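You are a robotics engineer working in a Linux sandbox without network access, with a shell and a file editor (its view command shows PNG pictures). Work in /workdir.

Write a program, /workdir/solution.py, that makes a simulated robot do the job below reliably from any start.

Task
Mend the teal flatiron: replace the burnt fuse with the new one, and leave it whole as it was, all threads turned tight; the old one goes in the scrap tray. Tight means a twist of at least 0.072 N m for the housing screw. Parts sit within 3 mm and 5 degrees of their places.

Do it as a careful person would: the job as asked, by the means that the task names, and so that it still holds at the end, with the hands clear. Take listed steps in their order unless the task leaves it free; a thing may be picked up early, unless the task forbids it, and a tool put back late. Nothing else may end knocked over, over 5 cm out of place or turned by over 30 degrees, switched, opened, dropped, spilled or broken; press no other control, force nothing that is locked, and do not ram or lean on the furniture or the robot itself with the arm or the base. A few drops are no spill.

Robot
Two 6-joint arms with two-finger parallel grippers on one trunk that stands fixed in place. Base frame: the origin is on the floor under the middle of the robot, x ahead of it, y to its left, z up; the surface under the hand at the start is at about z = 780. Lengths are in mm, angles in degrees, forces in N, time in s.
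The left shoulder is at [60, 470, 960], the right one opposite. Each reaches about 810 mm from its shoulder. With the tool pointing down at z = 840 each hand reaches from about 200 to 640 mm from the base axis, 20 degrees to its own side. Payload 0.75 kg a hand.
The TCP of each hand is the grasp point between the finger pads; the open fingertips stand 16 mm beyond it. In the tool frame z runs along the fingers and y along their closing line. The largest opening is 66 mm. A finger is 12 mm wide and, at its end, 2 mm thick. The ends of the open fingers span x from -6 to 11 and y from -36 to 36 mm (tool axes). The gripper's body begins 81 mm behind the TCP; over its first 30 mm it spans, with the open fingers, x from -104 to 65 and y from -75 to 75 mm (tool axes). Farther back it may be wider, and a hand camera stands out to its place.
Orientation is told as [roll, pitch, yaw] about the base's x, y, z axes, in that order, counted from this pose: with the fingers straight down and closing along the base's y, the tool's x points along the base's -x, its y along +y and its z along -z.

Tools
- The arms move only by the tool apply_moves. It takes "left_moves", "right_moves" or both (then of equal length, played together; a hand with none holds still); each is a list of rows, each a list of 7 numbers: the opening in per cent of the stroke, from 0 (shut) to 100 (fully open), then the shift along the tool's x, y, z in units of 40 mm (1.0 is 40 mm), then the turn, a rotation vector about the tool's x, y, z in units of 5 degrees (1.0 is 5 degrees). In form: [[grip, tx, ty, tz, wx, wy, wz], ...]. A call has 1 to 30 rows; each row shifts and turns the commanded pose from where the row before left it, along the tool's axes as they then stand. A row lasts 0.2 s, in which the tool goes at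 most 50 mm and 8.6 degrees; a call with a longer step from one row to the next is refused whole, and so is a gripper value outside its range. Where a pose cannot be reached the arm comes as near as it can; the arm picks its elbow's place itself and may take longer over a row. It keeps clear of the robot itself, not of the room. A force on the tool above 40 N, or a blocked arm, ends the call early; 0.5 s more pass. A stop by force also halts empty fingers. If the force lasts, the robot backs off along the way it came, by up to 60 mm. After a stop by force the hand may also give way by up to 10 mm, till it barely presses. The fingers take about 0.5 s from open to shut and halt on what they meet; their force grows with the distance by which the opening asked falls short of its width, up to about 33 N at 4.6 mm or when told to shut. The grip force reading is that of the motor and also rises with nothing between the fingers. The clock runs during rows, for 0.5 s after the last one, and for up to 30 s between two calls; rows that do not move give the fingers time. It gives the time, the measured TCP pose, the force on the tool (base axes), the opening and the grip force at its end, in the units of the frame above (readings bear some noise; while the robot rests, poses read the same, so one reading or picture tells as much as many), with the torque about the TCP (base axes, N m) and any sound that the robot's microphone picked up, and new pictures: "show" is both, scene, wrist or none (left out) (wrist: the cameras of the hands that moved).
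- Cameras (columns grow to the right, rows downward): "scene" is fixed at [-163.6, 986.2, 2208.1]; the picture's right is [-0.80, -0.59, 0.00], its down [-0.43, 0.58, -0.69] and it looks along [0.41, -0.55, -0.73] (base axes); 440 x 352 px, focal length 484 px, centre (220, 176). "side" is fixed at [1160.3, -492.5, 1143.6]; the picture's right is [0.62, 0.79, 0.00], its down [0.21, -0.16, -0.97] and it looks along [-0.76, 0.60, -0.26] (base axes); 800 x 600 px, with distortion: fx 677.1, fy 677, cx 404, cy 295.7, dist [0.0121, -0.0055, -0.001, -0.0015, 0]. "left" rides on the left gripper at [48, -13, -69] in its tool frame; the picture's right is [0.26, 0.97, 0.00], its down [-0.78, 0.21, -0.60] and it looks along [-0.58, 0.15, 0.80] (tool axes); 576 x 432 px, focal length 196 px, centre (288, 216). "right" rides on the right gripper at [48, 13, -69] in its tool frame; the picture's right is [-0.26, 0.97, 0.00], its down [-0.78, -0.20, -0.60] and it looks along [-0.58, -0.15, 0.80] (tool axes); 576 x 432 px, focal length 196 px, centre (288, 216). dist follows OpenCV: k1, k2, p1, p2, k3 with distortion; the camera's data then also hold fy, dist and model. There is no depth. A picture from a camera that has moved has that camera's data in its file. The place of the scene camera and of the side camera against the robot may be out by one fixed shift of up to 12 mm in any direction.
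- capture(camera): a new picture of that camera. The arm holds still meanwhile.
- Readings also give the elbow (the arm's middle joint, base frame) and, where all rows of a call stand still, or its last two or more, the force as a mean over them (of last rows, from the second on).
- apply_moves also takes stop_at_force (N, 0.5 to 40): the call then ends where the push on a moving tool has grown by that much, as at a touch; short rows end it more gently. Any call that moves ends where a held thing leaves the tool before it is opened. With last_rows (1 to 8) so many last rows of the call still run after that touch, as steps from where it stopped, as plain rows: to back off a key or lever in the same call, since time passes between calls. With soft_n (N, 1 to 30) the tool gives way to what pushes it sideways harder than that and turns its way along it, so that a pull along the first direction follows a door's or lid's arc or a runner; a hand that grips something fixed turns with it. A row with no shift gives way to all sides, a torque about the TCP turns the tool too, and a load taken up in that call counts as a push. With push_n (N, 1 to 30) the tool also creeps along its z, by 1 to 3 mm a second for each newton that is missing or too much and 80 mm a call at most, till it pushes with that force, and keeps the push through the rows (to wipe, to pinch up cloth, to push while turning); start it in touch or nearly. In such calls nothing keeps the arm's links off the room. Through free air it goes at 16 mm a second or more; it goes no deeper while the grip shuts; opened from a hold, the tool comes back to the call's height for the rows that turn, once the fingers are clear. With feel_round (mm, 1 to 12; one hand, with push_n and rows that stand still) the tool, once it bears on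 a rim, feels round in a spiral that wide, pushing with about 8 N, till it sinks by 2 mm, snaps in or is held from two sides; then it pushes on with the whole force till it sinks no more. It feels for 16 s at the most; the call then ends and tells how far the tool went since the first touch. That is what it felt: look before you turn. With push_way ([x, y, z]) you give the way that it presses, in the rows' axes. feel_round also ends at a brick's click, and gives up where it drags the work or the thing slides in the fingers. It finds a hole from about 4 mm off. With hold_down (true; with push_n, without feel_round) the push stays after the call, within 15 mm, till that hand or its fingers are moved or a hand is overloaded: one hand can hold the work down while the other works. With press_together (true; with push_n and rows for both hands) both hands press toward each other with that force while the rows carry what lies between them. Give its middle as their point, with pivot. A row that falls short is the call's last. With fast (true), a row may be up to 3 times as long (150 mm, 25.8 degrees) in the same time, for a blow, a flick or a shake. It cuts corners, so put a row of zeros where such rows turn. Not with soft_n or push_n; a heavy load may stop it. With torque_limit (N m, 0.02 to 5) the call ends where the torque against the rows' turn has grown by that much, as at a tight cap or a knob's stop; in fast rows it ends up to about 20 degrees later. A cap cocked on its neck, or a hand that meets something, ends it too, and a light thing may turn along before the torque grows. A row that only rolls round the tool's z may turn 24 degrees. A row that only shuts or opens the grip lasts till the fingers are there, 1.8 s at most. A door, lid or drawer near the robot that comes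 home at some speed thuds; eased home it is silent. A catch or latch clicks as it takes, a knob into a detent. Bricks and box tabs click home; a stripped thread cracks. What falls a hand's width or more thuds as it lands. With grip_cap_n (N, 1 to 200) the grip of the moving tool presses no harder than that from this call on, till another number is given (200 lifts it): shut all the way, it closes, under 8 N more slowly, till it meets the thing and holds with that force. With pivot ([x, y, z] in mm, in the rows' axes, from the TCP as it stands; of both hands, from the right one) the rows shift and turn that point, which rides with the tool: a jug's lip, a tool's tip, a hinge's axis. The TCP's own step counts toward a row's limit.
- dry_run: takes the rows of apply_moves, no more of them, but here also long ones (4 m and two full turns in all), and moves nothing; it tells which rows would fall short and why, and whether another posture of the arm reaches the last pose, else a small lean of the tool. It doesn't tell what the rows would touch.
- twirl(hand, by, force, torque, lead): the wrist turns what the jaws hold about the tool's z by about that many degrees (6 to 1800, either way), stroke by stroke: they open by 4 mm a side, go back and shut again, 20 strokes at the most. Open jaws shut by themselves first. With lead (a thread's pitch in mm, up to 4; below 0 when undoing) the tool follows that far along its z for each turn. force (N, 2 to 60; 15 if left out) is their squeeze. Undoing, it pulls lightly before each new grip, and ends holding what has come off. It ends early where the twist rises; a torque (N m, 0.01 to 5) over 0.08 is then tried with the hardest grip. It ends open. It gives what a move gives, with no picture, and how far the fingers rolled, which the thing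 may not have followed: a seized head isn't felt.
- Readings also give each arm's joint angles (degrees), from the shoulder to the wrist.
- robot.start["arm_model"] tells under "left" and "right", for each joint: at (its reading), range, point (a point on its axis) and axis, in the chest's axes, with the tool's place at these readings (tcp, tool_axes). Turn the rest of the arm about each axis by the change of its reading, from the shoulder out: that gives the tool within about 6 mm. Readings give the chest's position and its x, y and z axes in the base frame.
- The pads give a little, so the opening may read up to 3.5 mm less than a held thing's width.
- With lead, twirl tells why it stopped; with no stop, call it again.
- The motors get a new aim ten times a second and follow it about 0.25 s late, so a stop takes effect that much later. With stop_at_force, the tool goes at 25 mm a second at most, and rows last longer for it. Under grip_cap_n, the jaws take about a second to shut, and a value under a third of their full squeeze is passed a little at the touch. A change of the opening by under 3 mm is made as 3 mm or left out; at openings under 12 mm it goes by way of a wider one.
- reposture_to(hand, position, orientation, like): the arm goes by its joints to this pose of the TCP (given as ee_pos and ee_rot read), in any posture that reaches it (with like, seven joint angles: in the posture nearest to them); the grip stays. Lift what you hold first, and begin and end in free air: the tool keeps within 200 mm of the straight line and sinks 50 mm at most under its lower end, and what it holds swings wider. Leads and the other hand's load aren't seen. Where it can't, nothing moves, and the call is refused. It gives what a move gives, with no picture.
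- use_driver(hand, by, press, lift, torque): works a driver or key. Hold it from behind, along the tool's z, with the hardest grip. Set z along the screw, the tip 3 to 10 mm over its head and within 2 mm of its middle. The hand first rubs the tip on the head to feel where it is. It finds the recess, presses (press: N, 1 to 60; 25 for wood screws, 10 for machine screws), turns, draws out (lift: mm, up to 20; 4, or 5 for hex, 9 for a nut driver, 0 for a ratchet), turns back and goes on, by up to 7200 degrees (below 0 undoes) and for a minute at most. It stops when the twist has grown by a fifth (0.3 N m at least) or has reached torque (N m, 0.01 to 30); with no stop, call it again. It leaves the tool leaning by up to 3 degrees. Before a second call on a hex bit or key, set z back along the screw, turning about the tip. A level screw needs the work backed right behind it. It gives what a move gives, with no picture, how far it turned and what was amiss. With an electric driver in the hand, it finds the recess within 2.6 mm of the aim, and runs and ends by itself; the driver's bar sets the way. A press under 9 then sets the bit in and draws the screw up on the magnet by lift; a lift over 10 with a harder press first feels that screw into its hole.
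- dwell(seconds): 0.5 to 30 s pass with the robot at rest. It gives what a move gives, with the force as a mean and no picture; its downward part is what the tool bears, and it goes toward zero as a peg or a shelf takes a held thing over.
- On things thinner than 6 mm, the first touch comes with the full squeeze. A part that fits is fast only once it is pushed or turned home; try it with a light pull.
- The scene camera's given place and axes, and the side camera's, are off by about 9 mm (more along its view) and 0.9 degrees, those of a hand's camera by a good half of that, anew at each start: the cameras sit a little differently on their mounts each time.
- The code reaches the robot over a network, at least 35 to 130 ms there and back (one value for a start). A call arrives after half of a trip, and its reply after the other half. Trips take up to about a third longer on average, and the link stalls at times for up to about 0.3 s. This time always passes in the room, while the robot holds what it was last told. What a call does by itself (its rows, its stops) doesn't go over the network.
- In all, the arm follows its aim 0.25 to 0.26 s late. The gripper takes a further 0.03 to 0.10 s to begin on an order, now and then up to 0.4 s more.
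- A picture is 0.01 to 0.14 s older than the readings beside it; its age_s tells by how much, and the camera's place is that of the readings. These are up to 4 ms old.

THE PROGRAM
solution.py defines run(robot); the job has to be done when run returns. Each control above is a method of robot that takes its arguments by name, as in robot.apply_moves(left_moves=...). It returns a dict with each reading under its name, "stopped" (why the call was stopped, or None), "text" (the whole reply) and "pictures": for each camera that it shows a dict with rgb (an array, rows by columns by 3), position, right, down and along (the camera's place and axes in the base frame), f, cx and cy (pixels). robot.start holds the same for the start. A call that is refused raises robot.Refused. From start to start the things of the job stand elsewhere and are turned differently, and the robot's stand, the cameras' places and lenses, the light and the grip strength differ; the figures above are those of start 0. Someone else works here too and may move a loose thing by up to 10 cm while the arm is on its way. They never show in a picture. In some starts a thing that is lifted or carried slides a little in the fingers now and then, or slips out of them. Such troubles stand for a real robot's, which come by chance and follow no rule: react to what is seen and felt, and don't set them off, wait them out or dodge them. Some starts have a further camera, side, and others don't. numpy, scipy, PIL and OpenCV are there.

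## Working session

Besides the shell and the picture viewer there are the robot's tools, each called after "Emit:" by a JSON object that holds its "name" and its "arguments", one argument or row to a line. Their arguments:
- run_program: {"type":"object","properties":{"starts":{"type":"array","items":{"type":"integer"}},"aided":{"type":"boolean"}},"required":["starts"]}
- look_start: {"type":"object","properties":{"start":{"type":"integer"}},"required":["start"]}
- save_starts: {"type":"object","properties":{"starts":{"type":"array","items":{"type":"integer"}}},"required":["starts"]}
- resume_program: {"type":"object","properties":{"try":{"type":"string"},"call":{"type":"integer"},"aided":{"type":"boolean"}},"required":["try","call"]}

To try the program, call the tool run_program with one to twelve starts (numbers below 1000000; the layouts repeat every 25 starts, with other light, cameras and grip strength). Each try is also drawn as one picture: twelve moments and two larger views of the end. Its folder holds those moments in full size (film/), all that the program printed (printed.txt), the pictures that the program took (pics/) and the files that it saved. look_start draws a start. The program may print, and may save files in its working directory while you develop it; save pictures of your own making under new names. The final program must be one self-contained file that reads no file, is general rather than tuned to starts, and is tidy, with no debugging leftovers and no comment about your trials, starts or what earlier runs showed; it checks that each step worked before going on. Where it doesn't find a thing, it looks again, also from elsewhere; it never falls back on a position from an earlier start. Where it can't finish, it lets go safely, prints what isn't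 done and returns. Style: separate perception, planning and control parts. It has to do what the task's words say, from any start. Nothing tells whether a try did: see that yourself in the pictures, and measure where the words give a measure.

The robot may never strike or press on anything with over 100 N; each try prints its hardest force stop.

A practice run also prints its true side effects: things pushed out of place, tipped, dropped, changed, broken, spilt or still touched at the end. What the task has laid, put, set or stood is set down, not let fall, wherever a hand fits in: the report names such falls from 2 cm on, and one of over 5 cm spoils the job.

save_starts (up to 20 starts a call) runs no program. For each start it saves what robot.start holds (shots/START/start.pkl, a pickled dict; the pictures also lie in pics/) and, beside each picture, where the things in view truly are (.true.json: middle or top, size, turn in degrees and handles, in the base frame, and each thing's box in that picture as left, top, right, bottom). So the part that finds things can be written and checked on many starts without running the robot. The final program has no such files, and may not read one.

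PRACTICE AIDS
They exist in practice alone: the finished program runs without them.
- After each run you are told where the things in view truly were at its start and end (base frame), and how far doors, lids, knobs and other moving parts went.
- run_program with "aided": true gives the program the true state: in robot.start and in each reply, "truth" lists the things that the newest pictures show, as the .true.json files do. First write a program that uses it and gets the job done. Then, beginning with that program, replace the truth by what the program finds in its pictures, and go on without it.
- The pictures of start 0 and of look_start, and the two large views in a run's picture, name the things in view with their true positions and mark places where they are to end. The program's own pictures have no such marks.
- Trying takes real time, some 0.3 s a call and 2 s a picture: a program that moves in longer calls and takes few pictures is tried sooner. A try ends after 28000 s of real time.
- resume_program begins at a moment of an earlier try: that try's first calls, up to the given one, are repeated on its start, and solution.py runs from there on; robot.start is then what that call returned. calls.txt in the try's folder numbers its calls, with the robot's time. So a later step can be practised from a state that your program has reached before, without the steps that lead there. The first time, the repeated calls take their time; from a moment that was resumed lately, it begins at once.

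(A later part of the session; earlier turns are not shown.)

View /workdir/v/m.png

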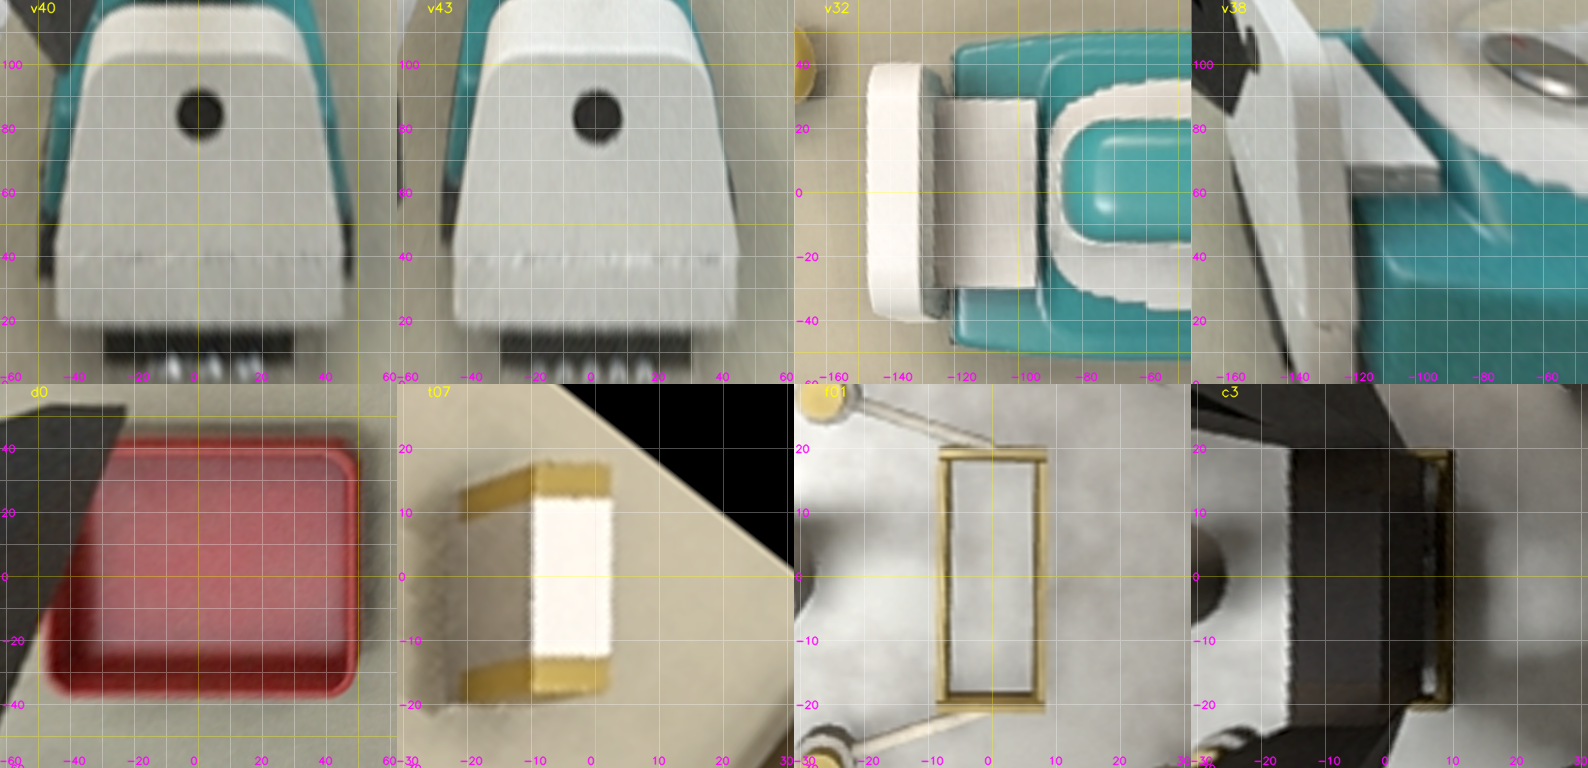

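```bash
cd /workdir; ls; ls src dev data; wc -l src/*
```

```text
__pycache__
data
dev
pics
runs
shots
solution.py
src
start0
v
data:
s5_whole.pkl

dev:
an2.py
an3.py
an4.py
an5.py
an6.py
an7.py
an8.py
cal5.py
e1.py
e10.py
e11.py
e12.py
e13.py
e14.py
e15.py
e16.py
e17.py
e18.py
e19.py
e2.py
e20.py
e21.py
e22.py
e23.py
e24.py
e25.py
e26.py
e27.py
e28.py
e29.py
e3.py
e30.py
e31.py
e32.py
e33.py
e34.py
e35.py
e36.py
e37.py
e38.py
e39.py
e4.py
e40.py
e41.py
e42.py
e5.py
e6.py
e7.py
e8.py
e9.py
fitcal.py
kin.py
last.sh
lg.sh
lib.py
mk.sh
mont.py
rect.py
sfm.py
tmp.py
vt.py
x2.py
xlib.py

src:
a_geometry.py
b_calib.py
d_control.py
  122 src/a_geometry.py
   43 src/b_calib.py
  135 src/d_control.py
  300 total
```

```bash
cd /workdir; cat src/a_geometry.py src/b_calib.py src/d_control.py
```

```text
import itertools

import numpy as np
import cv2
from scipy.spatial.transform import Rotation

UP = np.array([0.0, 0.0, 1.0])
TOOL_DOWN = np.diag([-1.0, 1.0, -1.0])


def unit(v):
    return v / (np.linalg.norm(v, axis=-1, keepdims=True) + 1e-12)


def turn(vector):
    """Rotation matrix of a rotation vector given in degrees."""
    return cv2.Rodrigues(np.radians(np.asarray(vector, float)))[0]


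def turn_of(matrix):
    """Rotation vector, in degrees, of a rotation matrix."""
    return Rotation.from_matrix(matrix[:3, :3]).as_rotvec(degrees=True)


def frame(position=(0, 0, 0), rotation=None):
    pose = np.eye(4)
    pose[:3, 3] = position
    if rotation is not None:
        pose[:3, :3] = rotation
    return pose


def inverse(pose):
    return frame(-pose[:3, :3].T @ pose[:3, 3], pose[:3, :3].T)


def apply(pose, points):
    return np.asarray(points, float) @ pose[:3, :3].T + pose[:3, 3]


def shifted(pose, shift):
    return frame(shift) @ pose


def raised(pose, height):
    return shifted(pose, (0, 0, height))


def blend(a, b, share):
    """The pose that lies the given share of the way from a to b."""
    return frame(a[:3, 3] + share * (b[:3, 3] - a[:3, 3]),
                 a[:3, :3] @ turn(share * turn_of(a[:3, :3].T @ b[:3, :3])))


def offset(a, b):
    """Shift (mm) and turn (degrees) that lead from pose a to pose b, in base axes."""
    return np.r_[b[:3, 3] - a[:3, 3], turn_of(b[:3, :3] @ a[:3, :3].T)]


def heading(pose):
    return float(np.degrees(np.arctan2(pose[1, 0], pose[0, 0])))


def wrap(angle, period=360.0):
    return (angle + period / 2) % period - period / 2


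def pose_of_reading(position, roll_pitch_yaw):
    return frame(position, Rotation.from_euler("xyz", roll_pitch_yaw, degrees=True).as_matrix() @ TOOL_DOWN)


class Chain:
    """Kinematics of one arm. Joints in degrees: swing, shoulder, elbow, twist, wrist, roll."""

    USED = [0, 1, 3, 4, 5, 6]
    FLANGE = np.array([[0.0, 0.0, 1.0], [0.0, 1.0, 0.0], [-1.0, 0.0, 0.0]])

    def __init__(self, model, chest):
        points = np.array(model["point"]) + chest
        mirror = np.sign(model["axis"][0][2])
        self.signs = np.array([mirror, 1, 1, mirror, 1, mirror])
        self.shoulder = points[1]
        self.upper = np.linalg.norm(points[3] - points[1])
        self.fore = np.linalg.norm(points[5] - points[3])
        self.hand = np.linalg.norm(np.array(model["tcp"]) + chest - points[5])
        self.crank = 90 - model["at"][1] - np.degrees(np.arcsin((points[3] - points[1])[2] / self.upper))
        limits = np.sort(np.array(model["range"])[self.USED] * self.signs[:, None], axis=1)
        self.low, self.high = limits[:, 0], limits[:, 1]

    def joints_of(self, angles):
        return np.array(angles)[self.USED] * self.signs

    def forward(self, q, jacobian=False):
        """Tool pose, and if wanted its motion (mm, degrees) for one degree of each joint."""
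        swing = turn([0, 0, q[0]])
        elbow = self.shoulder + swing @ turn([0, q[1] + self.crank, 0])[:, 2] * self.upper
        fore = swing @ turn([0, q[1] + q[2] - 90, 0])
        wrist = elbow + fore[:, 0] * self.fore
        hand = fore @ turn([q[3], 0, 0]) @ turn([0, q[4], 0])
        pose = frame(wrist + hand[:, 0] * self.hand, hand @ turn([q[5], 0, 0]) @ self.FLANGE)
        if not jacobian:
            return pose
        axes = np.array([UP, swing[:, 1], swing[:, 1], fore[:, 0], hand[:, 1], hand[:, 0]])
        arms = pose[:3, 3] - np.array([self.shoulder, self.shoulder, elbow, wrist, wrist, wrist])
        return pose, np.vstack([np.radians(np.cross(axes, arms)).T, axes.T])

    def stretch(self, pose):
        """Distance of the wrist from the shoulder when the tool has this pose."""
        return np.linalg.norm(pose[:3, 3] - pose[:3, 2] * self.hand - self.shoulder)

    def solve(self, pose):
        """Elbow-up joints for a pose; the arm is fully stretched if the pose is too far."""
        wrist = pose[:3, 3] - pose[:3, 2] * self.hand - self.shoulder
        span = np.linalg.norm(wrist)
        bend = np.arccos(np.clip((span ** 2 - self.upper ** 2 - self.fore ** 2) / (2 * self.upper * self.fore), -1, 1))
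        rise = np.arcsin(wrist[2] / span) + np.arctan2(self.fore * np.sin(bend), self.upper + self.fore * np.cos(bend))
        q = np.array([np.degrees(np.arctan2(wrist[1], wrist[0])), 90 - np.degrees(rise) - self.crank,
                      np.degrees(bend) + self.crank, 0, 0, 0])
        rest = (turn([0, 0, q[0]]) @ turn([0, q[1] + q[2] - 90, 0])).T @ pose[:3, :3] @ self.FLANGE.T
        q[3:] = np.degrees([np.arctan2(rest[1, 0], -rest[2, 0]), np.arccos(np.clip(rest[0, 0], -1, 1)),
                            np.arctan2(rest[0, 1], rest[0, 2])])
        return q


class Calibration:
    """Maps an arm's joint readings to the true poses of its tool and camera.

    Values: joint offsets (6), sag of four joints under gravity (4), shift (3) and tilt (2) of the
    arm's foot, shift (3) and turn (3) of the camera on its mount.
    """

    SPREAD = np.array([2.0] * 3 + [2.5] * 3 + [0.4] * 4 + [6.0] * 3 + [0.7] * 2 + [3.0] * 3 + [0.4] * 3)

    def __init__(self, chain, mount):
        self.chain = chain
        self.mount = mount
        self.values = np.zeros(len(self.SPREAD))

    def _errors(self, q, values):
        errors = values[:6].copy()
        errors[1:5] += values[6:10] * self.chain.forward(q, True)[1][2, 1:5] / np.radians(500.0)
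        return errors

    def _foot(self, values):
        pivot = self.chain.shoulder
        return frame(pivot + values[10:13], turn([values[13], values[14], 0])) @ frame(-pivot)

    def camera_in_tool(self, values=None):
        values = self.values if values is None else values
        return frame(values[15:18], turn(values[18:21])) @ self.mount

    def tool(self, q, values=None):
        values = self.values if values is None else values
        return self._foot(values) @ self.chain.forward(q + self._errors(q, values))

    def camera(self, q, values=None):
        return self.tool(q, values) @ self.camera_in_tool(values)

    def stretch(self, pose):
        return self.chain.stretch(inverse(self._foot(self.values)) @ pose)

    def joints(self, pose):
        """The joint readings at which the tool truly has this pose."""
        true = self.chain.solve(inverse(self._foot(self.values)) @ pose)
        return true - self._errors(true - self.values[:6], self.values)


class Arm:
    """One arm, moved in true poses, with the joints' friction made up for."""

    LEAD_FORWARD = np.array([0.12, -0.2, 0.1, 0.1, 0.25, 0.15])
    LEAD_BACK = np.array([-0.14, -0.4, -0.7, -0.15, -0.4, -0.2])
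    SHOULDER_LOAD = -2.1
    STRAIGHTEST = 4.0

    def __init__(self, robot, side):
        self.robot, self.side = robot, side
        start = robot.start
        self.chain = Chain(start["arm_model"][side], np.array(start["chest position"]).round())
        self.take(start)
        picture = start["pictures"][side]
        axes = np.array([picture["right"], picture["down"], picture["along"]]).T
        camera = frame(picture["position"], Rotation.from_matrix(axes).as_matrix())
        self.calibration = Calibration(self.chain, inverse(self.read_pose) @ camera)
        self.command = self.q.copy()
        self.leads = np.array([self.LEAD_FORWARD, self.LEAD_BACK])
        self.opening = min(self.gap, 66.0)

    def take(self, reply):
        """Keeps the readings of a reply."""
        self.reply = reply
        self.read_pose = pose_of_reading(reply[self.side + "_ee_pos"], reply[self.side + "_ee_rot"])
        q = self.chain.joints_of(reply[self.side + "_joint angles"])
        pose, jacobian = self.chain.forward(q, True)
        weights = np.array([0.4, 0.4, 0.4, 1, 1, 1])
        system = np.vstack([jacobian * weights[:, None], np.eye(6)])
        self.q = q + np.linalg.lstsq(system, np.r_[offset(pose, self.read_pose) * weights, np.zeros(6)], rcond=None)[0]
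        self.force = np.array(reply.get(self.side + "_mean force", reply[self.side + "_force"]))
        self.gap = reply[self.side + "_finger_gap"]

    @property
    def pose(self):
        return self.calibration.tool(self.q)

    def lead(self, q, direction):
        """How far each command has to run ahead of its joint to move it in the given direction."""
        lead = np.where(direction > 0, self.leads[0], self.leads[1])
        if direction[1] < 0:
            lead[1] += self.SHOULDER_LOAD * np.hypot(*(self.chain.forward(q)[:2, 3] - self.chain.shoulder[:2])) / 500
        return lead

    def resync(self):
        """Makes the robot's commanded pose the one kept here."""
        self.command = self.q + np.clip(self.command - self.q, self.lead(self.q, -np.ones(6)), self.leads[0])
        pose = self.chain.forward(self.command)
        angles = Rotation.from_matrix(pose[:3, :3] @ TOOL_DOWN).as_euler("xyz", degrees=True)
        self.take(self.robot.reposture_to(hand=self.side, position=pose[:3, 3].tolist(), orientation=angles.tolist(),
                                          like=self.reply[self.side + "_joint angles"]))

    def play(self, commands, rest=1, **options):
        """Sends joint commands, one a row. Returns why the robot stopped early, or None."""
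        rows, poses = [], []
        last = self.chain.forward(self.command)
        for command in commands:
            command = command.copy()
            command[2] = max(command[2], self.chain.crank + self.STRAIGHTEST)
            pose = self.chain.forward(command)
            gap = offset(last, pose)
            pieces = int(max(np.linalg.norm(gap[:3]) / 48, np.linalg.norm(gap[3:]) / 8.4)) + 1
            poses += [blend(last, pose, (i + 1) / pieces) for i in range(pieces)]
            last = pose
        last = self.chain.forward(self.command)
        for pose in poses + [poses[-1] if poses else last] * rest:
            step = inverse(last) @ pose
            rows.append([self.opening / 0.66] + np.r_[step[:3, 3] / 40, turn_of(step) / 5].round(7).tolist())
            last = pose
        if poses:
            self.command = command
        for first in range(0, len(rows), 30):
            self.take(self.robot.apply_moves(**{self.side + "_moves": rows[first:first + 30]}, **options))
            if self.reply["stopped"]:
                self.command = self.q.copy()
                return self.reply["stopped"]
        return None

    def follow(self, poses, rest=1, **options):
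        """Moves through true poses, one a row."""
        commands, lead, turned_at = [], self.command - self.q, self.q.copy()
        for pose in poses:
            q = self.calibration.joints(pose)
            moving = np.abs(q - turned_at) > 0.06
            lead = np.where(moving, self.lead(q, q - turned_at), lead)
            turned_at = np.where(moving, q, turned_at)
            commands.append(q + lead)
        return self.play(commands, rest, **options)

    def line(self, target, step=25.0, rest=1, **options):
        """Moves straight to a true pose, by so many mm a row."""
        start = self.pose
        gap = offset(start, target)
        count = int(max(np.linalg.norm(gap[:3]) / step, np.linalg.norm(gap[3:]) / 7.0)) + 1
        return self.follow([blend(start, target, (i + 1) / count) for i in range(count)], rest, **options)

    def nudge(self, target, tolerance=(0.5, 0.5, 1.0), gain=0.8):
        """One correction toward a pose, by those joints that help more than their stick-slip harms."""
        scale = 1 / np.r_[tolerance, 0.9, 0.9, 0.6]
        error = offset(self.pose, target) * scale
        jacobian = self.chain.forward(self.q, True)[1] * scale[:, None]
        best = None
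        for used in itertools.product((True, False), repeat=6):
            used = np.array(used)
            change = np.zeros(6)
            change[used] = np.linalg.lstsq(jacobian[:, used], error, rcond=None)[0]
            cost = np.sum((jacobian @ change - error) ** 2) + np.sum((jacobian[:, used] * self.JUMP[used]) ** 2) * 0.5
            if used.any() and (best is None or cost < best[0]):
                best = cost, change, used
        _, change, used = best
        wanted = self.q + change + self.lead(self.q, change) - np.sign(change) * self.JUMP
        further = self.command + change * gain
        command = np.where(change > 0, np.maximum(wanted, further), np.minimum(wanted, further))
        return self.play([np.where(used, command, self.command)])

    def settle(self, target, tolerance=(0.6, 0.6, 1.5), tries=6):
        """Corrects the pose until the readings show it within the tolerance (mm along x, y, z)."""
        for _ in range(tries):
            if (np.abs(offset(self.pose, target)) < np.r_[tolerance, 0.9, 0.9, 0.6]).all():
                return True
            self.nudge(target, tolerance)
        return False

    def shift(self, way, **options):
        """Moves the command by a vector, without a look at where the tool is."""
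        change = np.linalg.solve(self.chain.forward(self.q, True)[1], np.r_[way, 0, 0, 0])
        return self.play([self.command + change], **options)

    JUMP = np.array([0.04, 0.1, 0.15, 0.12, 0.12, 0.15])

    def grip(self, opening, rest=2, **options):
        self.opening = opening
        return self.play([], rest, **options)
```

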